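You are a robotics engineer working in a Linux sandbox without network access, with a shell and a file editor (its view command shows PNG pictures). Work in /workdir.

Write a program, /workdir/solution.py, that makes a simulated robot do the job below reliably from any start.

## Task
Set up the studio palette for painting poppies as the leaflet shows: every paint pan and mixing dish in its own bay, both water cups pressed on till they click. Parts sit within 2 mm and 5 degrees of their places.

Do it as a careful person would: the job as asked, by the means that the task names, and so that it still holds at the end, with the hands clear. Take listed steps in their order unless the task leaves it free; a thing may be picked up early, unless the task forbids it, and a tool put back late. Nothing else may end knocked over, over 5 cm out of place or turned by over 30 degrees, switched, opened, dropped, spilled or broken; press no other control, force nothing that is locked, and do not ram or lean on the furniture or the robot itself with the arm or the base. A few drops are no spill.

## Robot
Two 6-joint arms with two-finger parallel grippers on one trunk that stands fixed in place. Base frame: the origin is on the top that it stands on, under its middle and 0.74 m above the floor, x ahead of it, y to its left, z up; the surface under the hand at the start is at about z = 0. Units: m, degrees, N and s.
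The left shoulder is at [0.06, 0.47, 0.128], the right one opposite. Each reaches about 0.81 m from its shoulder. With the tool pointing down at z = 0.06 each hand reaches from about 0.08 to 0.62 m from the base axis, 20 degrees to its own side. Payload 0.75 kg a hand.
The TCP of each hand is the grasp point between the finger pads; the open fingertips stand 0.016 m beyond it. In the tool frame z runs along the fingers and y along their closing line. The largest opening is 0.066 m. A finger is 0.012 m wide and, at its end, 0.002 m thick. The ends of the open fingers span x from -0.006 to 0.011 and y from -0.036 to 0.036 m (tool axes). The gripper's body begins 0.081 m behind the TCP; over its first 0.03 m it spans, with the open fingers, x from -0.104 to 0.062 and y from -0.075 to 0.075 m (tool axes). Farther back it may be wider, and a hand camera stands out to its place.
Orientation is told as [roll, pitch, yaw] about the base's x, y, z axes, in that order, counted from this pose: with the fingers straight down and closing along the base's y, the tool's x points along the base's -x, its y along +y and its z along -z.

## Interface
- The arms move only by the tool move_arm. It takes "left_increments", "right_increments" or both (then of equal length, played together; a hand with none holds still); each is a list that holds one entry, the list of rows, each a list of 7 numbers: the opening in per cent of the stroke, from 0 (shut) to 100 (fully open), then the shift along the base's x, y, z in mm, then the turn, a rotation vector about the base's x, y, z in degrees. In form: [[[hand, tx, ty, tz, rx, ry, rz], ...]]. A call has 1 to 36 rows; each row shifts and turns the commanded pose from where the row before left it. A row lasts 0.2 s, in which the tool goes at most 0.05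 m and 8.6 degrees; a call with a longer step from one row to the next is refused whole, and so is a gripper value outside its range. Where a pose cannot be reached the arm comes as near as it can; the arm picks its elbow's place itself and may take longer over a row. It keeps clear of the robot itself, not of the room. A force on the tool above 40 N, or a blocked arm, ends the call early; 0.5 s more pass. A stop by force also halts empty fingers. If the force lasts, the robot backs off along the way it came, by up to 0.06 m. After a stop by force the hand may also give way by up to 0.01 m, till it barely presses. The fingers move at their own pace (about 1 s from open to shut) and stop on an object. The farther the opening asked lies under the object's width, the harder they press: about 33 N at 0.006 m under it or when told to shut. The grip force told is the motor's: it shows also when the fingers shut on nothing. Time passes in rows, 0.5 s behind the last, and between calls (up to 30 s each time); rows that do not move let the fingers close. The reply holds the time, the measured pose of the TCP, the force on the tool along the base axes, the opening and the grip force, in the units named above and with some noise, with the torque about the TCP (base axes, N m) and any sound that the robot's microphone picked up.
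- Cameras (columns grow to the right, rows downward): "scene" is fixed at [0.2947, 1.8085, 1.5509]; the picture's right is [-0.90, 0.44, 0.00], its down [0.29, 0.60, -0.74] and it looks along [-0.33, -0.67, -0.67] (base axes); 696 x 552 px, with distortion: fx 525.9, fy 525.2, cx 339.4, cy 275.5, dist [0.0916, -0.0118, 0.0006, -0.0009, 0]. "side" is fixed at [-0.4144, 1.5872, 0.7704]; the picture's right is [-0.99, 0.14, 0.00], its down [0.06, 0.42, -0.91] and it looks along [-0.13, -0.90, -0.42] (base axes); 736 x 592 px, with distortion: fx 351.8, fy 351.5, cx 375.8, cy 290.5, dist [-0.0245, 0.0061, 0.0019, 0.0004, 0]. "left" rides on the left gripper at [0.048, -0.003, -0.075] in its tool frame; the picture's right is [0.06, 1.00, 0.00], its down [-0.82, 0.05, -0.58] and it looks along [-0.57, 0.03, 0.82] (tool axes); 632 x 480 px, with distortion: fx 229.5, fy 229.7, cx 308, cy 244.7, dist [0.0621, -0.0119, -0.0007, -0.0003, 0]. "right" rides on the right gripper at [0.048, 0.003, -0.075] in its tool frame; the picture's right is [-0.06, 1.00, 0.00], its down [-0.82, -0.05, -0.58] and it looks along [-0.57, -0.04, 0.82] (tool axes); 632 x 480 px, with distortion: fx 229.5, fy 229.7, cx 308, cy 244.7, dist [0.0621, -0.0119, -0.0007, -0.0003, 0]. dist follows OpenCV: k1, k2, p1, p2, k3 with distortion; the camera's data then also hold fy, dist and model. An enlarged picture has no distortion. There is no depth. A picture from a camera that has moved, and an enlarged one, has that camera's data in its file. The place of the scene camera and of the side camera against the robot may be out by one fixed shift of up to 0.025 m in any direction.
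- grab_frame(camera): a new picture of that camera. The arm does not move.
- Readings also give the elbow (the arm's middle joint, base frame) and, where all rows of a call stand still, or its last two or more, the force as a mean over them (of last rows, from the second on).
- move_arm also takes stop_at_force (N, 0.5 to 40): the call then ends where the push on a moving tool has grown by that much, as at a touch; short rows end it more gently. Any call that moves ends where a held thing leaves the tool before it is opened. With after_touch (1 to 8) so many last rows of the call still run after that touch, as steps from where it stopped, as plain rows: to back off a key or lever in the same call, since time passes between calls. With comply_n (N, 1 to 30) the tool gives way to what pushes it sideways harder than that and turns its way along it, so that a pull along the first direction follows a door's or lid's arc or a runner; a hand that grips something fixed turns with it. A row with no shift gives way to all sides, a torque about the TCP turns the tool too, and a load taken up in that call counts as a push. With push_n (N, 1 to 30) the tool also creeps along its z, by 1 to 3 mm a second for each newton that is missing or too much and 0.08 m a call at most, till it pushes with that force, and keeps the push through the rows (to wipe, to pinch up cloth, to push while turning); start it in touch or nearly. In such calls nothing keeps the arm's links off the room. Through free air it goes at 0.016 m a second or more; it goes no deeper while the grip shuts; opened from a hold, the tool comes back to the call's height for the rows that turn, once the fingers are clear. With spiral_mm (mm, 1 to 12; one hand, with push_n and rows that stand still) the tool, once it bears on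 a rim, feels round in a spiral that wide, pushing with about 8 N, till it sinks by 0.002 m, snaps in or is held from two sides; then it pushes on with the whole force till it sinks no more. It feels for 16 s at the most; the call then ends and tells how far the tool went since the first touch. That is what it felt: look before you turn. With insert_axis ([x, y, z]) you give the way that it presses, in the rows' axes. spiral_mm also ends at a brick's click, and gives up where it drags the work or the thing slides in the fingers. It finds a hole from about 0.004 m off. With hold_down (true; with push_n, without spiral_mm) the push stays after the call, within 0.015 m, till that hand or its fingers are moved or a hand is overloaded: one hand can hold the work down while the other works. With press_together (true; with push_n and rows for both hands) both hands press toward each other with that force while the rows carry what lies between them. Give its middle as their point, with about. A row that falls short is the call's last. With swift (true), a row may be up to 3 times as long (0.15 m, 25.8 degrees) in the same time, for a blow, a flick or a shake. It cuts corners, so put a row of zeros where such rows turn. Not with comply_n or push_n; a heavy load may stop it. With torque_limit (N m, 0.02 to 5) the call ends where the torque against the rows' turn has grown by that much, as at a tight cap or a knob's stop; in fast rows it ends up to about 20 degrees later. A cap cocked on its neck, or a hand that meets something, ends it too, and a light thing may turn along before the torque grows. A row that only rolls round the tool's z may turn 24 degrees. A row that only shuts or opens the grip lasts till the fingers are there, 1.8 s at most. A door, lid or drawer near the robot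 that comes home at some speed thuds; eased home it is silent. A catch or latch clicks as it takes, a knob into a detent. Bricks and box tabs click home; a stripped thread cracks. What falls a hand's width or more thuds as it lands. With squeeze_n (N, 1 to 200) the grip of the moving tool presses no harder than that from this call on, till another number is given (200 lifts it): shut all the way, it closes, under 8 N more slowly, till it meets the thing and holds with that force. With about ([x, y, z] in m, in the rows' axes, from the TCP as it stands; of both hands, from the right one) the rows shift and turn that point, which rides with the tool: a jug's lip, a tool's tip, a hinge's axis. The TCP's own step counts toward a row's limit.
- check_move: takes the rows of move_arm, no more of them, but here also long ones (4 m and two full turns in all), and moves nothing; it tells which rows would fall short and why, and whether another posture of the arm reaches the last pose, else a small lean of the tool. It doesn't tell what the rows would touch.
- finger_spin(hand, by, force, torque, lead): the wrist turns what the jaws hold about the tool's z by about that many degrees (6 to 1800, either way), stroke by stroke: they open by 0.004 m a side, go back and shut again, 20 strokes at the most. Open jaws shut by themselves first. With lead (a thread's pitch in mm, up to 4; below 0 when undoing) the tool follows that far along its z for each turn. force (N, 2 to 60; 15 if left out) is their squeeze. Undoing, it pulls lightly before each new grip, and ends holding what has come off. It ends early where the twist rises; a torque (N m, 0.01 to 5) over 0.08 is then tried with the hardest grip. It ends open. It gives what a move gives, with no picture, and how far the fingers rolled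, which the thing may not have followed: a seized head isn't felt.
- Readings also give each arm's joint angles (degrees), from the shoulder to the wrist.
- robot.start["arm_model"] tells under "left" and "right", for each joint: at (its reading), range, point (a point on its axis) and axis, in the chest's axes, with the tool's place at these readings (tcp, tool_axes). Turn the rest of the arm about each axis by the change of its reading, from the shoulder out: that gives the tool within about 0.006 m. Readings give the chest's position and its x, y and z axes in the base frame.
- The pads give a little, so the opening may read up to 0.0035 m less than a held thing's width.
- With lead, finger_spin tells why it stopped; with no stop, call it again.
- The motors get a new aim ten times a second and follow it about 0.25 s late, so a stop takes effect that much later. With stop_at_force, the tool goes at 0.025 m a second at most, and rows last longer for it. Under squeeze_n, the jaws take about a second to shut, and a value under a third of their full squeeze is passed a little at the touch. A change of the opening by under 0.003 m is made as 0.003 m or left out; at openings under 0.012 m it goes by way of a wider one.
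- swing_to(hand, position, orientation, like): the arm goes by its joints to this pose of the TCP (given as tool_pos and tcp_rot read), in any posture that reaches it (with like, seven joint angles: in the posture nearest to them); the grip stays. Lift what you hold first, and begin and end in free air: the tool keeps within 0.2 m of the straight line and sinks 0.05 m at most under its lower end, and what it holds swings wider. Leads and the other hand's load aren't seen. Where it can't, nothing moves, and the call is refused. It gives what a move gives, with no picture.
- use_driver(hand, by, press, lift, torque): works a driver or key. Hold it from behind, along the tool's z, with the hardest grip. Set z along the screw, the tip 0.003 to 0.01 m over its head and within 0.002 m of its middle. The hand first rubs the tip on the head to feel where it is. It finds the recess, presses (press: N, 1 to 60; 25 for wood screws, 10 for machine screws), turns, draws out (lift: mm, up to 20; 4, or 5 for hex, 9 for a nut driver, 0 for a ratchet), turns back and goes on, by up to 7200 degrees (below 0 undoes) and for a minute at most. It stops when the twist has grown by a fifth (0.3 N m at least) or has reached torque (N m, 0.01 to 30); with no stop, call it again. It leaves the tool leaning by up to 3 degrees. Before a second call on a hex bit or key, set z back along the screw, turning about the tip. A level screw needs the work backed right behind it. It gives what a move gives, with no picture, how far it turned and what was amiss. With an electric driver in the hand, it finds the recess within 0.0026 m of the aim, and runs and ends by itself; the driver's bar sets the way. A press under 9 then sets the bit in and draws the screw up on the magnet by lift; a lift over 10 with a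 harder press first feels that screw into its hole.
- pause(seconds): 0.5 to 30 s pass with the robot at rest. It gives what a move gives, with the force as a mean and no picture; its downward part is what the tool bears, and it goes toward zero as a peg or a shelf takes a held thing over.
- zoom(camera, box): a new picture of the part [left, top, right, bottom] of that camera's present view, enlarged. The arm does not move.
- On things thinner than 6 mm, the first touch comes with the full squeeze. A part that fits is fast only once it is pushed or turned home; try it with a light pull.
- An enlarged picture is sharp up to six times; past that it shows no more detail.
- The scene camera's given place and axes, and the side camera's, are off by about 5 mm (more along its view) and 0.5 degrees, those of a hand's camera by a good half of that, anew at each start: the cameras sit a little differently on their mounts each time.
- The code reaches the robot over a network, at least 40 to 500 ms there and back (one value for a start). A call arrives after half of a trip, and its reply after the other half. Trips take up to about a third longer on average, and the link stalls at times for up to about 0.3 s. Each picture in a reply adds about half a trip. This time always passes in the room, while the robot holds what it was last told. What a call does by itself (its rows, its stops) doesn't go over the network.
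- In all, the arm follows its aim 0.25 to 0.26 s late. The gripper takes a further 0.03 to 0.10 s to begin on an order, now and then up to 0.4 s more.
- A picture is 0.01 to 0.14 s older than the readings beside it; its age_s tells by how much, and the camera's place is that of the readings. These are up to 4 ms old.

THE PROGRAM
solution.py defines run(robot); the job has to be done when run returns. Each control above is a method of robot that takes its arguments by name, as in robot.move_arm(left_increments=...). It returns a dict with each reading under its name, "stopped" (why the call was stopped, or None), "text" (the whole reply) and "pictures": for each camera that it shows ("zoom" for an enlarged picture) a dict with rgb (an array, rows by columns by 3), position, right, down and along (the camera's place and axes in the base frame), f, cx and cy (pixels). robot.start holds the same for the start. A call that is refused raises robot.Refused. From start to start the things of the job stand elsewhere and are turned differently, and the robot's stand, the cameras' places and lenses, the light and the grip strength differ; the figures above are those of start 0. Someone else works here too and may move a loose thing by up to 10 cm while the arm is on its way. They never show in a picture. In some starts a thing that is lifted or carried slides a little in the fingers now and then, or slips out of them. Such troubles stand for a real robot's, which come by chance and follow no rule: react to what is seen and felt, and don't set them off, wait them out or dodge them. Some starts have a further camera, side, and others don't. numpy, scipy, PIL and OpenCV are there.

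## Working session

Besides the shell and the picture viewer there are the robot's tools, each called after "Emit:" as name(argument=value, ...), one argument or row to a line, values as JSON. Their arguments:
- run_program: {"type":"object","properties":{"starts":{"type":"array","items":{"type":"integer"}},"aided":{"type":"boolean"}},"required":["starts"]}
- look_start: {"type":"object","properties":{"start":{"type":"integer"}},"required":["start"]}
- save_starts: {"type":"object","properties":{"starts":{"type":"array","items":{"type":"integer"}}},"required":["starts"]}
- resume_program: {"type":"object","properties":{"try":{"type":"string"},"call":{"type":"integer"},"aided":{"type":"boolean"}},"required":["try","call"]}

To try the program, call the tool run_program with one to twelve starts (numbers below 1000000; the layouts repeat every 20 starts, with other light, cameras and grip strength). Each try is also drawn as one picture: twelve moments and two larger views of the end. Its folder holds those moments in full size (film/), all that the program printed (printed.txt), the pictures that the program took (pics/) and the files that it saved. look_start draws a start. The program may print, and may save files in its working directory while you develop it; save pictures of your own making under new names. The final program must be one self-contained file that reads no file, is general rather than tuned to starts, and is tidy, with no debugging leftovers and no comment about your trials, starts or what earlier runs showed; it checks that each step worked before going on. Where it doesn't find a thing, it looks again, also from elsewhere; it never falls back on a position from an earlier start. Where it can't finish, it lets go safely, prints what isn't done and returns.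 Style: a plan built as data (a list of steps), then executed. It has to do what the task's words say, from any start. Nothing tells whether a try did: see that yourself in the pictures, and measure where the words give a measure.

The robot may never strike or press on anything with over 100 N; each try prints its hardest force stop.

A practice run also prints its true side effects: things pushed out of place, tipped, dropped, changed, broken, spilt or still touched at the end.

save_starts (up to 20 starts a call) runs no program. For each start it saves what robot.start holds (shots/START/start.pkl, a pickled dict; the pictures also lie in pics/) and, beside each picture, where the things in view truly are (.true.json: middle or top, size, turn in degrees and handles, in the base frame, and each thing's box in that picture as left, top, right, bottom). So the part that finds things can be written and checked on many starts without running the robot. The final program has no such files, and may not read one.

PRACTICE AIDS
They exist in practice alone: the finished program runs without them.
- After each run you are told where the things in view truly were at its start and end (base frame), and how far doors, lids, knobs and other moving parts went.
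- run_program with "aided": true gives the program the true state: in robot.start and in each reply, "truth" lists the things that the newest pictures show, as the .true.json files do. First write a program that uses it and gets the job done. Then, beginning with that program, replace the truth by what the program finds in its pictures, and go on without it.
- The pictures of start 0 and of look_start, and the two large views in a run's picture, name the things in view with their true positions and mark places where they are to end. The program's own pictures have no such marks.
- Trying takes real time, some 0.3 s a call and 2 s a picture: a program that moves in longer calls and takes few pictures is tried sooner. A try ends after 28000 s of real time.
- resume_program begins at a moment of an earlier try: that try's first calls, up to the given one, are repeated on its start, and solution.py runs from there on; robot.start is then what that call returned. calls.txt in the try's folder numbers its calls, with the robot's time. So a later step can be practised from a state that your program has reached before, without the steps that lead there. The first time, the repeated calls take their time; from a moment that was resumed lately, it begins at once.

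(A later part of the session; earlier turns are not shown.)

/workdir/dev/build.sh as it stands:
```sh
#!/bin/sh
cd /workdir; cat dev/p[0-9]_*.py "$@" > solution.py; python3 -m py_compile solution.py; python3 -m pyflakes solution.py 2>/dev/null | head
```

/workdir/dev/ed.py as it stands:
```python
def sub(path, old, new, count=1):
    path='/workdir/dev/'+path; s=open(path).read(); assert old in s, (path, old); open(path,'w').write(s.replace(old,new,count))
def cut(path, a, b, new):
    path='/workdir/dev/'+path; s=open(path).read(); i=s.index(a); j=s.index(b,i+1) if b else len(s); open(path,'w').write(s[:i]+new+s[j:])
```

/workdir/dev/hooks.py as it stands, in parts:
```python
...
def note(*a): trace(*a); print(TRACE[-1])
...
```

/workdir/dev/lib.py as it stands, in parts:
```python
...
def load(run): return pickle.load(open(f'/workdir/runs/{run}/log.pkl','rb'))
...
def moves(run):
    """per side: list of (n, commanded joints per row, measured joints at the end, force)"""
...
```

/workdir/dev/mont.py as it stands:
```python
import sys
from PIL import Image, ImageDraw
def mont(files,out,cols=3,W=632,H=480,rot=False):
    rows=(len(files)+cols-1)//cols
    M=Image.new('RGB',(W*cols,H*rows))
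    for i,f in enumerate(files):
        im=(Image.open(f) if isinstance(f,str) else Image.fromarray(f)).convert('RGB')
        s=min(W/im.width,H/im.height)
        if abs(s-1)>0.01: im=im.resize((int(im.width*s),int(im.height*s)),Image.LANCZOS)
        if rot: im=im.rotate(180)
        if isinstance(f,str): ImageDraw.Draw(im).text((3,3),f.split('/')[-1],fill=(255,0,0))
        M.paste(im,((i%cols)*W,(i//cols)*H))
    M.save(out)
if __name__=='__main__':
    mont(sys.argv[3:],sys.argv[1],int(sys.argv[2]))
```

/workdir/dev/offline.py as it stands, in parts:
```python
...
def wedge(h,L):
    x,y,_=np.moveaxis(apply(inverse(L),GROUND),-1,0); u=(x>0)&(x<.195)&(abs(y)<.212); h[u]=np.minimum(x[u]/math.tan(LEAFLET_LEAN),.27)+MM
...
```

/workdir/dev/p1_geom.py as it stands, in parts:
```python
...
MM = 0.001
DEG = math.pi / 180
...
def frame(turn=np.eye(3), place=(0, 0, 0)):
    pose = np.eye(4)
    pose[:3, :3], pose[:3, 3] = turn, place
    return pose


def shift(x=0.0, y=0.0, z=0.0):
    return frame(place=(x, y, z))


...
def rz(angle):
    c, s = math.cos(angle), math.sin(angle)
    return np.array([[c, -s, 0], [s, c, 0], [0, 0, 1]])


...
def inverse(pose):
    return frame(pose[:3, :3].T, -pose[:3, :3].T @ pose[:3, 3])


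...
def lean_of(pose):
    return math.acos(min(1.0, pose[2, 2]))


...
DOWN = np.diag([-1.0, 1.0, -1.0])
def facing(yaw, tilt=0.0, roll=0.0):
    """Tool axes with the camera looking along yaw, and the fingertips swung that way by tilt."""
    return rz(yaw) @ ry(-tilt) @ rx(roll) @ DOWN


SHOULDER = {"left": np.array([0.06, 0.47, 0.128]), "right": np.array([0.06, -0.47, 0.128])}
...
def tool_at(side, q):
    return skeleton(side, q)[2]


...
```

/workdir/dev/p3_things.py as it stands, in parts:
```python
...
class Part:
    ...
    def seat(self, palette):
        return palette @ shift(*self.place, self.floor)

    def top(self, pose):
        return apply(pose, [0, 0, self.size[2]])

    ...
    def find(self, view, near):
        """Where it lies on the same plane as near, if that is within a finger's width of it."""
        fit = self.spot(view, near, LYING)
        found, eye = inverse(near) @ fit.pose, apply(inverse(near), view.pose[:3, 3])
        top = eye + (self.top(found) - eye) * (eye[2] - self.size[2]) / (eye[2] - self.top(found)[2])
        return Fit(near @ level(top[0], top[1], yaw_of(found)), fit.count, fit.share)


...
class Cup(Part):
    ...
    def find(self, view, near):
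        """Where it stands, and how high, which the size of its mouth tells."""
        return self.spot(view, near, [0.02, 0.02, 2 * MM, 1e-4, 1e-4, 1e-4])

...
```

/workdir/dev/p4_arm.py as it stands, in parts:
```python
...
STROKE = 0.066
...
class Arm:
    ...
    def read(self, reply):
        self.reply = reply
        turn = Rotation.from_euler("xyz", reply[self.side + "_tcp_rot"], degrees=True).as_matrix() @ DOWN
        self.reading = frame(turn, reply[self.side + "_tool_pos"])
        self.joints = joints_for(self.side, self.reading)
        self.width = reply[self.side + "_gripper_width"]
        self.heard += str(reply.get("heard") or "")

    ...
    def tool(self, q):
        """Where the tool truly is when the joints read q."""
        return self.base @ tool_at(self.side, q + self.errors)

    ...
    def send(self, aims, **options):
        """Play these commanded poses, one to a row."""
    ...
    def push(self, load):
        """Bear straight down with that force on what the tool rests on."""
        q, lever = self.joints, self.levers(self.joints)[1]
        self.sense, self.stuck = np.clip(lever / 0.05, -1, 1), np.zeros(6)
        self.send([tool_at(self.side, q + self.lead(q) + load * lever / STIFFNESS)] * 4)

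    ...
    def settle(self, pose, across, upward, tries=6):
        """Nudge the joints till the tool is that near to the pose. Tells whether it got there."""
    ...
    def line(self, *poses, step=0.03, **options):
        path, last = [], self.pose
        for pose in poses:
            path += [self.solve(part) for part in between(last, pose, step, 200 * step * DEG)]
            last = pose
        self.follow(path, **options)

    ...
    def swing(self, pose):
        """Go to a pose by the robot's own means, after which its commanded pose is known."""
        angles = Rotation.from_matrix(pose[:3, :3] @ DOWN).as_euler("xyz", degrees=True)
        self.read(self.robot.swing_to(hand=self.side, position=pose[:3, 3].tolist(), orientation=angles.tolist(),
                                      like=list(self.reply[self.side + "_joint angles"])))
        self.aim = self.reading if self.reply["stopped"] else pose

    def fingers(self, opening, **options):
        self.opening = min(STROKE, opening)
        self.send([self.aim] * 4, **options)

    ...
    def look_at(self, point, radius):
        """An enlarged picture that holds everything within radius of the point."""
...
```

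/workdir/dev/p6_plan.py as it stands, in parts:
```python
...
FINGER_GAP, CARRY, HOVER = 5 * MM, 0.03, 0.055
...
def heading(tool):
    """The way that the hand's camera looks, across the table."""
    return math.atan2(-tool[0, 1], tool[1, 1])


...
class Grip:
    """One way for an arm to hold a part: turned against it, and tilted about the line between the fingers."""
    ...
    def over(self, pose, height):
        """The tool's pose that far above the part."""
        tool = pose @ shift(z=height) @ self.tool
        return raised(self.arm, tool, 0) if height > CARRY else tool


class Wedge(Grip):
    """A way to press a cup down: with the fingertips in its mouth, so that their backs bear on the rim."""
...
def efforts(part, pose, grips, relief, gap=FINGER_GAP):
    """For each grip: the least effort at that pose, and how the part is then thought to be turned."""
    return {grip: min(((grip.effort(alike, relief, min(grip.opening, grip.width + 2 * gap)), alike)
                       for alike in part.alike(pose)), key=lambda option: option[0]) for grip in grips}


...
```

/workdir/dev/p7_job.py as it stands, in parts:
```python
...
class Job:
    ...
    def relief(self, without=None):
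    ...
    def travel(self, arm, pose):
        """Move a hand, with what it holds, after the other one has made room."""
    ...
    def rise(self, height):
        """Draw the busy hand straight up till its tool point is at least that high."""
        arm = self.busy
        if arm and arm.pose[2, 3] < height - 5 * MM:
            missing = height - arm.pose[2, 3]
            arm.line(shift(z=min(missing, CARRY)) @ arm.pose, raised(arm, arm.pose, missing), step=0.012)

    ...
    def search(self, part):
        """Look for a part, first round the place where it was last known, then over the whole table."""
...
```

View /workdir/v/a.png

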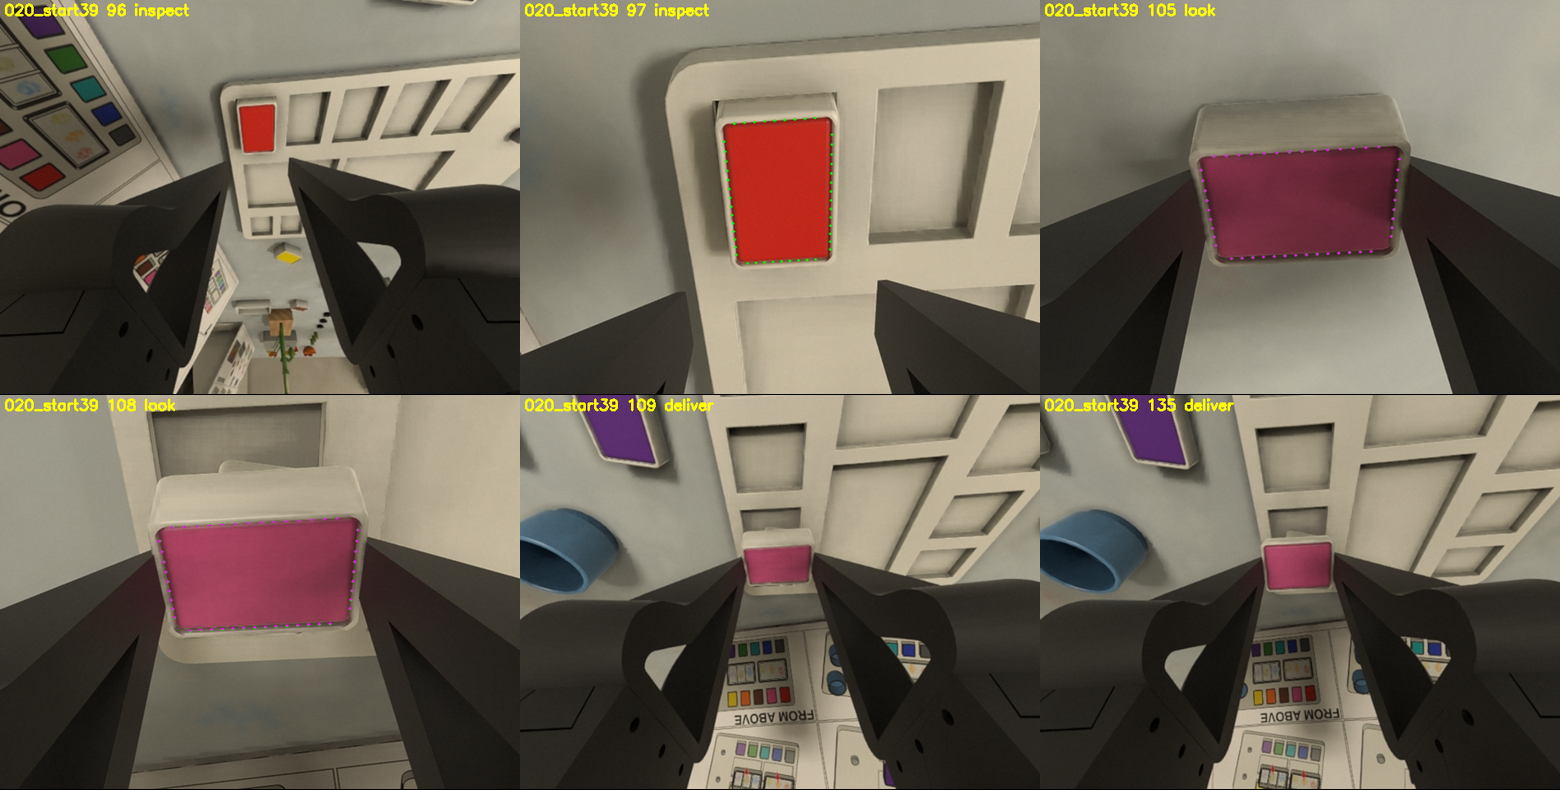

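```bash
cd /workdir; python3 - <<'E'
exec(open('dev/lib.py').read())
L=load('020_start39')
for e in L:
    if e['name']=='view' and 88<=e['n']<=110:
        print(e['n'],[(t['name'][:7],t['centre'],t['yaw'],t['tilt']) for t in e['truth'] if t['name'][:4] in('scar','stud','rose')]); cal=e['cal']
    if e['name']=='move_arm' and 94<=e['n']<=110: print('  ',e['n'],e['r']['t'],e['r']['right_tool_pos'],e['r']['right_force'],e['r'].get('heard'),[(t['name'][:7],t['centre']) for t in e['r'].get('truth') or [] if t['name'][:4] in('scar','stud')])
base,err,_,_=cal
for m in moves('020_start39')['right']:
    if m[0] in (98,107):
        for q in m[1]:
            T=base@tool_at('right',q+err); print(m[0],T[:3,3]/MM,q/DEG,'%.0f'%(heading(T)/DEG),'%.0f'%(lean_of(frame(T[:3,:3]@DOWN))/DEG))
E
```

```text
88 [('studio ', [0.364, 0.007, 0.01], 179.0, 0), ('scarlet', [0.458, -0.06, 0.046], 179.0, 0), ('rose pa', [0.106, 0.106, 0.008], -109.0, 0)]
89 [('studio ', [0.364, 0.007, 0.01], 179.0, 0), ('scarlet', [0.458, -0.06, 0.046], 179.0, 0), ('rose pa', [0.106, 0.106, 0.008], -109.0, 0)]
   94 213.1 [0.4638, -0.0634, 0.0322] [-8.4, -7.7, 2.0] None [('studio ', [0.364, 0.007, 0.01]), ('scarlet', [0.461, -0.058, 0.015])]
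   95 215.3 [0.464, -0.0638, 0.0868] [7.0, 5.9, -4.5] None [('studio ', [0.364, 0.007, 0.01]), ('scarlet', [0.461, -0.058, 0.015])]
96 [('studio ', [0.364, 0.007, 0.01], 179.0, 0), ('scarlet', [0.461, -0.058, 0.015], 179.0, 0), ('rose pa', [0.106, 0.106, 0.008], -109.0, 0)]
97 [('studio ', [0.364, 0.007, 0.01], 179.0, 0), ('scarlet', [0.461, -0.058, 0.015], 179.0, 0), ('rose pa', [0.106, 0.106, 0.008], -109.0, 0)]
   98 220.9 [0.1105, 0.0973, 0.0769] [1.6, 15.6, -2.2] None [('studio ', [0.364, 0.007, 0.01]), ('scarlet', [0.461, -0.058, 0.015])]
99 [('studio ', [0.364, 0.007, 0.01], 179.0, 0), ('scarlet', [0.461, -0.058, 0.015], 179.0, 0), ('rose pa', [0.106, 0.106, 0.008], -109.0, 0)]
   100 222.8 [0.1125, 0.0947, 0.0343] [0.4, 2.7, 4.0] None [('studio ', [0.364, 0.007, 0.01]), ('scarlet', [0.461, -0.058, 0.015])]
   101 224.4 [0.1127, 0.0946, 0.0198] [0.6, 2.7, 4.2] None [('studio ', [0.364, 0.007, 0.01]), ('scarlet', [0.461, -0.058, 0.015])]
   102 225.4 [0.1132, 0.0942, 0.0181] [-0.5, -11.8, 1.5] None [('studio ', [0.364, 0.007, 0.01]), ('scarlet', [0.461, -0.058, 0.015])]
   103 226.3 [0.1128, 0.0963, 0.0214] [1.0, 1.0, -5.9] None [('studio ', [0.364, 0.007, 0.01]), ('scarlet', [0.461, -0.058, 0.015])]
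   104 228.1 [0.1128, 0.0975, 0.0232] [0.8, 7.7, 0.3] None [('studio ', [0.364, 0.007, 0.01]), ('scarlet', [0.461, -0.058, 0.015])]
105 [('studio ', [0.364, 0.007, 0.01], 179.0, 0), ('scarlet', [0.461, -0.058, 0.015], 179.0, 0), ('rose pa', [0.106, 0.107, 0.009], -109.0, 0)]
   106 229.7 [0.1132, 0.0953, 0.0502] [-0.7, 1.9, -7.1] None [('studio ', [0.364, 0.007, 0.01]), ('scarlet', [0.461, -0.058, 0.015])]
   107 234.5 [0.4285, -0.0646, 0.0635] [12.0, 13.1, -0.5] None [('studio ', [0.364, 0.005, 0.01]), ('scarlet', [0.441, -0.055, 0.021])]
108 [('studio ', [0.364, 0.005, 0.01], 178.0, 0), ('scarlet', [0.441, -0.055, 0.021], -103.0, 0), ('rose pa', [0.426, -0.057, 0.044], 179.0, 1)]
109 [('studio ', [0.364, 0.005, 0.01], 178.0, 0), ('scarlet', [0.441, -0.055, 0.021], -103.0, 0), ('rose pa', [0.426, -0.057, 0.043], 179.0, 1)]
   110 236.9 [0.4255, -0.0633, 0.0552] [4.3, 6.1, 14.5] None [('studio ', [0.364, 0.005, 0.01]), ('scarlet', [0.442, -0.054, 0.022])]
98 [466.6  -61.27 114.58] [ 41.47  42.48  47.6   10.58  81.62 -52.61] 88 12
98 [447.82 -43.97 109.25] [ 44.16  42.22  49.06  10.08  80.36 -48.84] 87 12
98 [430.52 -27.8  108.87] [ 46.69  42.02  49.52   9.5   79.74 -45.41] 86 12
98 [412.51 -12.33 108.48] [ 49.21  41.91  49.81   8.99  79.29 -41.96] 85 12
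98 [393.68   2.35 108.12] [ 51.75  41.62  50.42   8.44  78.57 -38.43] 84 12
98 [374.32  16.13 107.76] [ 54.27  41.37  50.98   7.89  77.92 -34.99] 83 12
98 [354.26  29.1  107.4 ] [ 56.81  41.25  51.28   7.33  77.54 -31.4 ] 82 12
98 [333.77  40.98 107.06] [ 59.33  40.99  51.86   6.76  76.95 -27.94] 81 12
98 [312.67  51.95 106.64] [ 61.89  40.8   52.31   6.1   76.52 -24.32] 80 12
98 [291.15  62.03 106.32] [ 64.44  40.65  52.66   5.46  76.19 -20.79] 79 12
98 [269.31  70.99 105.91] [ 66.97  40.4   53.24   4.85  75.68 -17.2 ] 78 12
98 [246.96  78.96 105.5 ] [ 69.51  40.23  53.65   4.21  75.39 -13.66] 77 12
98 [224.39  85.91 105.09] [ 72.06  40.07  54.05   3.56  75.14 -10.02] 77 12
98 [201.6   91.76 104.69] [74.57 39.82 54.62  2.97 74.75 -6.51] 76 12
98 [178.5   96.61 104.31] [77.15 39.63 55.05  2.23 74.52 -2.82] 75 12
98 [155.18 100.34 103.81] [79.68 39.47 55.48  1.62 74.37  0.73] 74 12
98 [131.75 103.07 103.42] [82.22 39.32 55.86  1.01 74.27  4.38] 73 12
98 [108.3  104.69 102.93] [84.78 39.15 56.29  0.34 74.17  7.95] 72 12
98 [108.3  104.69 102.93] [84.78 39.15 56.29  0.34 74.17  7.95] 72 12
98 [108.3  104.69 102.93] [84.78 39.15 56.29  0.34 74.17  7.95] 72 12
98 [108.3  104.69 102.93] [84.78 39.15 56.29  0.34 74.17  7.95] 72 12
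107 [111.69 121.19  63.86] [84.65 46.22 50.71  0.01 74.08  9.38] 70 11
107 [111.95 136.17  64.06] [84.68 51.19 41.28  0.27 78.54  9.  ] 71 11
107 [141.92 132.32  64.86] [82.08 51.22 41.05 -0.5  78.82 11.97] 65 11
107 [169.47 127.36  65.6 ] [79.59 51.31 40.7  -0.94 79.21 14.72] 60 11
107 [196.71 120.98  66.24] [77.05 51.26 40.64 -1.24 79.39 17.32] 55 11
107 [223.54 113.39  67.01] [74.56 51.34 40.31 -1.67 79.81 20.07] 50 11
107 [249.97 104.48  67.66] [72.04 51.44 39.95 -2.   80.28 22.77] 44 11
107 [275.86  94.38  68.45] [69.55 51.39 39.87 -2.4  80.51 25.51] 39 11
107 [301.15  83.07  69.14] [67.07 51.45 39.6  -2.81 80.93 28.14] 34 11
107 [325.83  70.63  69.83] [64.56 51.6  39.15 -3.13 81.5  30.84] 29 11
107 [349.89  57.01  70.54] [62.07 51.55 39.1  -3.49 81.77 33.57] 24 11
107 [373.14  42.25  71.25] [59.56 51.65 38.72 -3.79 82.33 36.16] 19 11
107 [395.66  26.51  71.99] [57.07 51.61 38.65 -4.13 82.63 38.87] 13 11
107 [417.28   9.75  72.61] [54.58 51.75 38.25 -4.43 83.24 41.56] 8 11
107 [437.98  -8.02  73.35] [52.08 51.84 37.89 -4.7  83.84 44.14] 3 11
107 [457.76 -26.67  74.02] [49.6  51.75 37.94 -5.   84.12 46.86] -2 11
107 [444.08 -43.48  88.18] [49.57 42.65 52.38 -5.17 77.48 47.74] -2 12
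107 [430.22 -60.4   86.39] [49.55 37.1  62.71 -5.39 72.82 48.48] -2 12
107 [430.22 -60.4   86.39] [49.55 37.1  62.71 -5.39 72.82 48.48] -2 12
107 [430.22 -60.4   86.39] [49.55 37.1  62.71 -5.39 72.82 48.48] -2 12
```

```bash
cd /workdir; cat > dev/x_restore.py <<'E'
def restore(robot, run, n):
    L = pickle.load(open(f'/workdir/runs/{run}/log.pkl', 'rb')); job = Job(robot)
    for e in L:
        if e['name'] == 'fixed': job.fixed = e['fixed'].astype(np.float32)
        if e['name'] == 'view' and e['n'] <= n:
            for arm in job.arms:
                if arm.side == e['side']: arm.base, arm.errors, arm.mount, arm.camera = e['cal']; arm.tint = e['tint']; job.busy = arm
            job.palette = e['palette']
            for p, (pose, seated) in zip(job.parts, e['parts']): p.pose, p.seated, p.sure = pose, seated, pose is not None
    for arm in job.arms: arm.opening = arm.width; arm.swing(arm.reading)
    return job
def tell(robot, word): return [(t['centre'], t['tilt']) for t in robot.last.get('truth') or [] if word in t['name']]
def extra(r): return [l for l in r['text'].split('\n') if not l.startswith(('left', 'right', 'chest', 't:'))]
E
cat > dev/x_press.py <<'E'
def _run(robot):
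    job = restore(robot, '019_start4', 94); cup = job.parts[12]; cup.seated = True; cup.pose = cup.seat(job.palette); arm = job.busy
    wedges = [Wedge(arm, cup, 10)]; wedge = wedges[0]; pose = efforts(cup, cup.seat(job.palette), wedges, job.relief(cup))[wedge][1]
    arm.opening = STROKE; job.travel(arm, wedge.over(pose, CARRY))
    fit = cup.find(arm.look_at(cup.top(pose), cup.radius + 0.02), pose); note('before', tell(robot, 'cup'))
    arm.opening = 0; arm.fingers(0, squeeze_n=10)
    at = lambda z, x=0: shift(z=z) @ fit.pose @ shift(x) @ frame(place=[0, 0, 0]) @ frame(wedge.tool[:3, :3], -wedge.tool[:3, :3] @ [0.003, 0, 0.016])
    arm.line(at(0.04, 0.002), step=0.006); arm.settle(at(0.04, 0.002), MM, 2 * MM)
    for z in (30, 22, 16, 12, 8):
        arm.line(at(z * MM, 0.002), step=0.003, touching=True); off = (inverse(at(0)) @ arm.pose); o = (arm.pose - at(0))[:3, 3] / MM
        note('down', z, o, np.array(arm.reply['left_force']), tell(robot, 'cup'))
        if o[2] > z + 2.5: break
    arm.look_at(cup.top(pose), cup.radius + 0.02)
    try:
        for load in (8, 13, 18, 24, 30):
            arm.push(load); note('load', load, (arm.pose - at(0))[:3, 3] / MM, np.array(arm.reply['left_force']), tell(robot, 'cup'), arm.heard)
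            if arm.clicked: break
        if not arm.clicked:
            arm.push(3)
            for f in (15, 22, 30):
                arm.send([arm.aim] * 15, push_n=f, insert_axis=[0, 0, -1]); note('push_n', f, (arm.pose - at(0))[:3, 3] / MM, np.array(arm.reply['left_force']), tell(robot, 'cup'), arm.heard, extra(arm.reply))
                if arm.clicked: break
    except Trouble: note('stop', arm.heard, tell(robot, 'cup'))
    arm.aim = arm.reading; job.rise(0.12); note('after', tell(robot, 'cup'))
    arm = job.arms[0]
    target = tool_at('right', np.array([-25.5, -7.9, 150., 29.2, 60.4, -146.7]) * DEG)
    r = robot.check_move(right_increments=[[[50, *((target - arm.aim)[:3, 3] / MM).tolist(), *Rotation.from_matrix(target[:3, :3] @ arm.aim[:3, :3].T).as_rotvec(degrees=True).tolist()]]]); note(r['text'], list(r))
E
sh dev/build.sh dev/hooks.py dev/x_restore.py dev/x_press.py; sed -n 92,96p runs/019_start4/calls.txt | cut -c1-150
```

```text
92 221.5 s move_arm
93 221.7 s grab_frame
94 222.2 s zoom
95 229.0 s move_arm
96 229.2 s zoom
```

Emit:
resume_program(
  try="019_start4",
  call=94,
  aided=true,
)

```text
start 4: the program crashed; ended at 222 s after 0 calls; force stops 0; side effects: none; picture: runs/021_start4/film.png
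truly, at the start (base frame, m): studio palette middle [0.343, -0.036, 0.01], turned 8.0 degrees; scarlet paint pan middle [0.46, -0.331, 0.008], turned 166.0 degrees; rose paint pan middle [0.403, 0.145, 0.008], turned 113.0 degrees; sienna paint pan middle [0.48, 0.156, 0.008], turned 40.0 degrees; orange paint pan middle [0.163, -0.357, 0.008], turned 115.0 degrees; lemon paint pan middle [0.172, 0.273, 0.008], turned 89.0 degrees; grey paint pan middle [0.347, -0.297, 0.008], turned -74.0 degrees; ultramarine paint pan middle [0.361, -0.192, 0.008], turned 9.0 degrees; turquoise paint pan middle [0.279, 0.26, 0.008], turned -45.0 degrees; sap green paint pan middle [0.486, 0.263, 0.008], turned 171.0 degrees; violet paint pan middle [0.23, -0.311, 0.008], turned 71.0 degrees; plain mixing dish middle [0.599, 0.281, 0.008], turned 61.0 degrees; divided mixing dish middle [0.446, -0.239, 0.008], turned -5.0 degrees; clip-on water cup middle [0.238, 0.19, 0.019], turned 66.0 degrees; clip-on water cup middle [0.105, -0.181, 0.019], turned 61.0 degrees; palette leaflet middle [0.647, -0.059, 0.133], turned -90.0 degrees
truly, at the end (base frame, m): studio palette middle [0.343, -0.036, 0.01], turned 8.0 degrees; scarlet paint pan middle [0.46, -0.331, 0.008], turned 166.0 degrees; rose paint pan middle [0.403, 0.145, 0.008], turned 113.0 degrees; sienna paint pan middle [0.48, 0.156, 0.008], turned 40.0 degrees; orange paint pan middle [0.163, -0.357, 0.008], turned 115.0 degrees; lemon paint pan middle [0.172, 0.273, 0.008], turned 89.0 degrees; grey paint pan middle [0.347, -0.297, 0.008], turned -74.0 degrees; ultramarine paint pan middle [0.361, -0.192, 0.008], turned 9.0 degrees; turquoise paint pan middle [0.279, 0.26, 0.008], turned -45.0 degrees; sap green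 paint pan middle [0.486, 0.263, 0.008], turned 171.0 degrees; violet paint pan middle [0.23, -0.311, 0.008], turned 71.0 degrees; plain mixing dish middle [0.599, 0.281, 0.008], turned 61.0 degrees; divided mixing dish middle [0.446, -0.239, 0.008], turned -5.0 degrees; clip-on water cup middle [0.431, 0.017, 0.033], turned -31.0 degrees; clip-on water cup middle [0.105, -0.181, 0.019], turned 61.0 degrees; palette leaflet middle [0.647, -0.059, 0.133], turned -90.0 degrees
   0  line 1706, in _run
    job = restore(robot, '019_start4', 94); cup = job.parts[12]; cup.seated = True; cup.pose = cup.seat(job.palette); arm = job.busy
  File "solution.py", line 1693, in restore
    L = pickle.load(open(f'/workdir/runs/{run}/log.pkl', 'rb')); job = Job(robot)
                                                                       ~~~^^^^^^^
  File "solution.py", line 1679, in __init
    def __init(self, robot): S['job'] = self; _init(self, robot)
                                              ~~~~~^^^^^^^^^^^^^
  File "solution.py", line 1300, in __init__
    self.arms = [Arm(robot, side) for side in ("right", "left")]
                 ~~~^^^^^^^^^^^^^
  File "solution.py", line 557, in __init__
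    self.camera = inverse(self.reading) @ View(robot.start["pictures"][side]).told
                                               ~~~~~~~~~~~~~~~~~~~~~~~^^^^^^
KeyError: 'right'

Traceback (most recent call last):
  File "solution.py", line 1690, in run
    note('END seated', sum(p.seated for p in S['job'].parts), 'pics', robot.pics, 't', robot.last.get('t'), 'real', time.time() - t0, 'MB', resource.getrusage(resource.RUSAGE_SELF).ru_maxrss // 1000, 'cpu', time.process_time())
                                             ^^^^^^^^^^^^^^
AttributeError: 'Job' object has no attribute 'parts'
```

```bash
cd /workdir; python3 - <<'E'
exec(open('/workdir/dev/ed.py').read())
sub('x_restore.py',"; job = Job(robot)","\n    r = robot.pause(seconds=0.5); robot.start = dict(r, pictures={s: robot.grab_frame(camera=s)['pictures'][s] for s in ('left', 'right')}); job = Job(robot)")
E
sh dev/build.sh dev/hooks.py dev/x_restore.py dev/x_press.py
```

```text
(no output)
```

Emit:
resume_program(
  try="019_start4",
  call=94,
  aided=true,
)

```text
start 4: the program ran to its end; ended at 254 s after 21 calls; force stops 0; side effects: none; picture: runs/022_start4/film.png
truly, at the start (base frame, m): studio palette middle [0.343, -0.036, 0.01], turned 8.0 degrees; scarlet paint pan middle [0.46, -0.331, 0.008], turned 166.0 degrees; rose paint pan middle [0.403, 0.145, 0.008], turned 113.0 degrees; sienna paint pan middle [0.48, 0.156, 0.008], turned 40.0 degrees; orange paint pan middle [0.163, -0.357, 0.008], turned 115.0 degrees; lemon paint pan middle [0.172, 0.273, 0.008], turned 89.0 degrees; grey paint pan middle [0.347, -0.297, 0.008], turned -74.0 degrees; ultramarine paint pan middle [0.361, -0.192, 0.008], turned 9.0 degrees; turquoise paint pan middle [0.279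, 0.26, 0.008], turned -45.0 degrees; sap green paint pan middle [0.486, 0.263, 0.008], turned 171.0 degrees; violet paint pan middle [0.23, -0.311, 0.008], turned 71.0 degrees; plain mixing dish middle [0.599, 0.281, 0.008], turned 61.0 degrees; divided mixing dish middle [0.446, -0.239, 0.008], turned -5.0 degrees; clip-on water cup middle [0.238, 0.19, 0.019], turned 66.0 degrees; clip-on water cup middle [0.105, -0.181, 0.019], turned 61.0 degrees; palette leaflet middle [0.647, -0.059, 0.133], turned -90.0 degrees
truly, at the end (base frame, m): studio palette middle [0.338, -0.03, 0.01], turned 12.0 degrees; scarlet paint pan middle [0.46, -0.331, 0.008], turned 166.0 degrees; rose paint pan middle [0.403, 0.145, 0.008], turned 113.0 degrees; sienna paint pan middle [0.48, 0.156, 0.008], turned 40.0 degrees; orange paint pan middle [0.163, -0.357, 0.008], turned 115.0 degrees; lemon paint pan middle [0.172, 0.273, 0.008], turned 89.0 degrees; grey paint pan middle [0.347, -0.297, 0.008], turned -74.0 degrees; ultramarine paint pan middle [0.361, -0.192, 0.008], turned 9.0 degrees; turquoise paint pan middle [0.279, 0.26, 0.008], turned -45.0 degrees; sap green paint pan middle [0.486, 0.263, 0.008], turned 171.0 degrees; violet paint pan middle [0.23, -0.311, 0.008], turned 71.0 degrees; plain mixing dish middle [0.599, 0.281, 0.008], turned 61.0 degrees; divided mixing dish middle [0.446, -0.239, 0.008], turned -5.0 degrees; clip-on water cup middle [0.423, 0.029, 0.032], turned -29.0 degrees; clip-on water cup middle [0.105, -0.181, 0.019], turned 61.0 degrees; palette leaflet middle [0.647, -0.059, 0.133], turned -90.0 degrees
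   7 before [([0.431, 0.017, 0.033], 0), ([0.105, -0.181, 0.019], 0)]
  10 down 30 [0.9 -1.6 29.5] [1.3 -2.6 4.4] [([0.431, 0.017, 0.033], 0), ([0.105, -0.181, 0.019], 0)]
  11 down 22 [0.8 -2.0 20.9] [-2.8 2.5 3.0] [([0.431, 0.017, 0.033], 0), ([0.105, -0.181, 0.019], 0)]
  12 down 16 [1.6 -1.6 14.5] [3.6 -3.8 3.4] [([0.431, 0.017, 0.033], 0), ([0.105, -0.181, 0.019], 0)]
  13 down 12 [1.3 -1.9 12.0] [-3.5 4.2 4.2] [([0.43, 0.018, 0.034], 2), ([0.105, -0.181, 0.019], 0)]
  14 down 8 [2.8 -3.5 11.5] [6.1 -7.0 9.9] [([0.431, 0.017, 0.033], 0), ([0.105, -0.181, 0.019], 0)]
  16 load 8 [2.5 -3.0 11.2] [0.7 -1.5 14.0] [([0.431, 0.017, 0.033], 0), ([0.105, -0.181, 0.019], 0)] 
  17 load 13 [2.3 -2.9 11.1] [-6.3 6.9 17.2] [([0.431, 0.018, 0.033], 0), ([0.105, -0.181, 0.019], 0)] 
  18 load 18 [2.5 -2.8 10.9] [1.4 -1.9 23.2] [([0.431, 0.018, 0.033], 0), ([0.105, -0.181, 0.019], 0)] 
  19 load 24 [2.7 -3.3 9.8] [8.6 -11.5 30.6] [([0.431, 0.017, 0.032], 0), ([0.105, -0.181, 0.019], 0)] snap
  20 after [([0.423, 0.029, 0.032], 0), ([0.105, -0.181, 0.019], 0)]
  21 right hand would fall short: row 1 (row 1: the arm would meet the robot's body; short by 0.008 m and 3.0 degrees; no clear posture reaches the last pose from here; it does with the tool turned by [-12.0, 7.0, 5.0] degrees about the base axes) ['stopped', 'text', 'right hand would fall short', 'truth', 'pictures']
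  21 END seated 1 pics 4 t None real 23.73 MB 159 cpu 1.03
```

```bash
cd /workdir; cat > dev/x_press.py <<'E'
def _run(robot):
    job = restore(robot, '019_start4', 94); cup = job.parts[12]; cup.seated = True; cup.pose = cup.seat(job.palette); arm = job.busy
    grip = Grip(arm, cup, 0, 10); pose = efforts(cup, cup.seat(job.palette), [grip], job.relief(cup))[grip][1]
    arm.opening = grip.opening; job.travel(arm, grip.over(pose, HOVER))
    fit = cup.find(arm.look_at(cup.top(pose), cup.radius + 0.02), pose); note('before', tell(robot, 'cup'))
    p = fit.pose; arm.line(grip.over(p, 0.028), step=0.012); arm.settle(grip.over(p, 0.028), MM, 2 * MM); arm.line(grip.over(p, 0), step=0.005); arm.settle(grip.over(p, 0), 1.2 * MM, 2 * MM)
    arm.fingers(0, squeeze_n=200); z0 = arm.pose; note('grip', arm.reply['left_grasp_force'], arm.width / MM)
    try:
        for load in (8, 13, 18, 21, 24, 27, 30, 32, 34):
            arm.push(load); note('load', load, (arm.pose - z0)[:3, 3] / MM, np.array(arm.reply['left_force']), tell(robot, 'cup')[0], arm.heard)
        arm.push(0)
    except Trouble: note('stop', arm.heard, tell(robot, 'cup'))
    arm.fingers(0.05); job.rise(0.12); note('after', tell(robot, 'cup'))
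    arm = job.arms[0]; sh = SHOULDER['right']
    def rows(poses):
        out, last = [], arm.aim
        for p in poses:
            out.append([70, *((p - last)[:3, 3] / MM).tolist(), *Rotation.from_matrix(p[:3, :3] @ last[:3, :3].T).as_rotvec(degrees=True).tolist()]); last = p
        return [out]
    for bearing in (5, 70):
      for yaw in (0, 45, 90, 130, 160):
        res = []
        for tilt in (-24, 0, 18, 30):
            R = facing((bearing + yaw) * DEG, tilt * DEG); ds = np.arange(0.27, 0.09, -0.006)
            poses = [frame(facing((bearing + yaw / 2) * DEG), [*(sh + rz(bearing * DEG) @ [0.3, 0, 0])[:2], 0.15])] + [frame(R, [*(sh + rz(bearing * DEG) @ [d, 0, 0])[:2], 0.025]) for d in ds]
            r = robot.check_move(right_increments=rows(poses)); t = r.get('right hand would fall short')
            import re
            k = int(re.search(r'\d+', t).group()) if t else None
            res.append(f'{tilt}: {ds[k - 2] if k else 0:.3f} {(re.search(r": ([^;]*)", t).group(1)[-12:]) if t else ""}')
        note(bearing, yaw, ' | '.join(res))
    note(r['text'])
E
sh dev/build.sh dev/hooks.py dev/x_restore.py dev/x_press.py
```

```text
(no output)
```

Emit:
resume_program(
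  try="019_start4",
  call=94,
  aided=true,
)

```text
start 4: the program ran to its end; ended at 266 s after 64 calls; force stops 0; side effects: none; picture: runs/023_start4/film.png
truly, at the start (base frame, m): studio palette middle [0.343, -0.036, 0.01], turned 8.0 degrees; scarlet paint pan middle [0.46, -0.331, 0.008], turned 166.0 degrees; rose paint pan middle [0.403, 0.145, 0.008], turned 113.0 degrees; sienna paint pan middle [0.48, 0.156, 0.008], turned 40.0 degrees; orange paint pan middle [0.163, -0.357, 0.008], turned 115.0 degrees; lemon paint pan middle [0.172, 0.273, 0.008], turned 89.0 degrees; grey paint pan middle [0.347, -0.297, 0.008], turned -74.0 degrees; ultramarine paint pan middle [0.361, -0.192, 0.008], turned 9.0 degrees; turquoise paint pan middle [0.279, 0.26, 0.008], turned -45.0 degrees; sap green paint pan middle [0.486, 0.263, 0.008], turned 171.0 degrees; violet paint pan middle [0.23, -0.311, 0.008], turned 71.0 degrees; plain mixing dish middle [0.599, 0.281, 0.008], turned 61.0 degrees; divided mixing dish middle [0.446, -0.239, 0.008], turned -5.0 degrees; clip-on water cup middle [0.238, 0.19, 0.019], turned 66.0 degrees; clip-on water cup middle [0.105, -0.181, 0.019], turned 61.0 degrees; palette leaflet middle [0.647, -0.059, 0.133], turned -90.0 degrees
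truly, at the end (base frame, m): studio palette middle [0.343, -0.036, 0.01], turned 8.0 degrees; scarlet paint pan middle [0.46, -0.331, 0.008], turned 166.0 degrees; rose paint pan middle [0.403, 0.145, 0.008], turned 113.0 degrees; sienna paint pan middle [0.48, 0.156, 0.008], turned 40.0 degrees; orange paint pan middle [0.163, -0.357, 0.008], turned 115.0 degrees; lemon paint pan middle [0.172, 0.273, 0.008], turned 89.0 degrees; grey paint pan middle [0.347, -0.297, 0.008], turned -74.0 degrees; ultramarine paint pan middle [0.361, -0.192, 0.008], turned 9.0 degrees; turquoise paint pan middle [0.279, 0.26, 0.008], turned -45.0 degrees; sap green paint pan middle [0.486, 0.263, 0.008], turned 171.0 degrees; violet paint pan middle [0.23, -0.311, 0.008], turned 71.0 degrees; plain mixing dish middle [0.599, 0.281, 0.008], turned 61.0 degrees; divided mixing dish middle [0.446, -0.239, 0.008], turned -5.0 degrees; clip-on water cup middle [0.431, 0.017, 0.032], turned -34.0 degrees; clip-on water cup middle [0.105, -0.181, 0.019], turned 61.0 degrees; palette leaflet middle [0.647, -0.059, 0.133], turned -90.0 degrees
   7 before [([0.431, 0.017, 0.033], 0), ([0.105, -0.181, 0.019], 0)]
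  12 grip 32.60 40.30
  13 load 8 [0.0 0.0 -0.3] [5.6 -6.9 13.9] ([0.431, 0.018, 0.033], 0) 
  14 load 13 [0.0 0.0 -0.5] [-0.1 0.3 16.6] ([0.431, 0.018, 0.033], 0) 
  15 load 18 [0.2 -0.0 -0.5] [7.3 -8.6 24.0] ([0.431, 0.018, 0.033], 0) 
  16 load 21 [-0.5 0.7 -1.6] [-7.2 6.9 21.2] ([0.43, 0.018, 0.033], 2) 
  17 load 24 [-0.8 0.6 -3.7] [-3.9 4.2 25.2] ([0.431, 0.017, 0.032], 0) snap
  18 load 27 [-0.7 0.6 -3.8] [-8.3 8.2 27.7] ([0.431, 0.017, 0.032], 0) snap
  19 load 30 [-0.7 0.7 -4.0] [0.5 -1.7 34.0] ([0.431, 0.017, 0.032], 0) snap
  20 load 32 [-0.9 1.0 -5.3] [-8.3 8.8 31.8] ([0.431, 0.017, 0.032], 0) snap
  21 load 34 [-1.0 1.0 -5.7] [-11.7 13.0 33.4] ([0.431, 0.017, 0.032], 0) snap
  24 after [([0.431, 0.017, 0.032], 0), ([0.105, -0.181, 0.019], 0)]
  28 5 0 -24: 0.114 robot's body | 0: 0.132 robot's body | 18: 0.186 robot's body | 30: 0.198 robot's body
  32 5 45 -24: 0.150 robot's body | 0: 0.168 robot's body | 18: 0.174 robot's body | 30: 0.198 robot's body
  36 5 90 -24: 0.174 robot's body | 0: 0.168 robot's body | 18: 0.162 robot's body | 30: 0.174 robot's body
  40 5 130 -24: 0.186 robot's body | 0: 0.162 robot's body | 18: 0.156 robot's body | 30: 0.150 robot's body
  44 5 160 -24: 0.252 robot's body | 0: 0.144 robot's body | 18: 0.132 robot's body | 30: 0.126 robot's body
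  48 70 0 -24: 0.114 robot's body | 0: 0.132 robot's body | 18: 0.180 robot's body | 30: 0.198 robot's body
  52 70 45 -24: 0.144 robot's body | 0: 0.156 robot's body | 18: 0.168 robot's body | 30: 0.186 robot's body
  56 70 90 -24: 0.168 robot's body | 0: 0.162 robot's body | 18: 0.162 robot's body | 30: 0.174 robot's body
  60 70 130 -24: 0.186 robot's body | 0: 0.168 robot's body | 18: 0.156 robot's body | 30: 0.144 robot's body
  64 70 160 -24: 0.246 robot's body | 0: 0.144 robot's body | 18: 0.126 robot's body | 30: 0.120 robot's body
  64 right hand would fall short: row 27, 28, 29, 30, 31, 32 (row 27: the arm would meet the robot's body; short by 0.008 m and 0.0 degrees; no clear posture reaches the last pose from here)
  64 END seated 1 pics 3 t None real 39.85 MB 159 cpu 1.15
```

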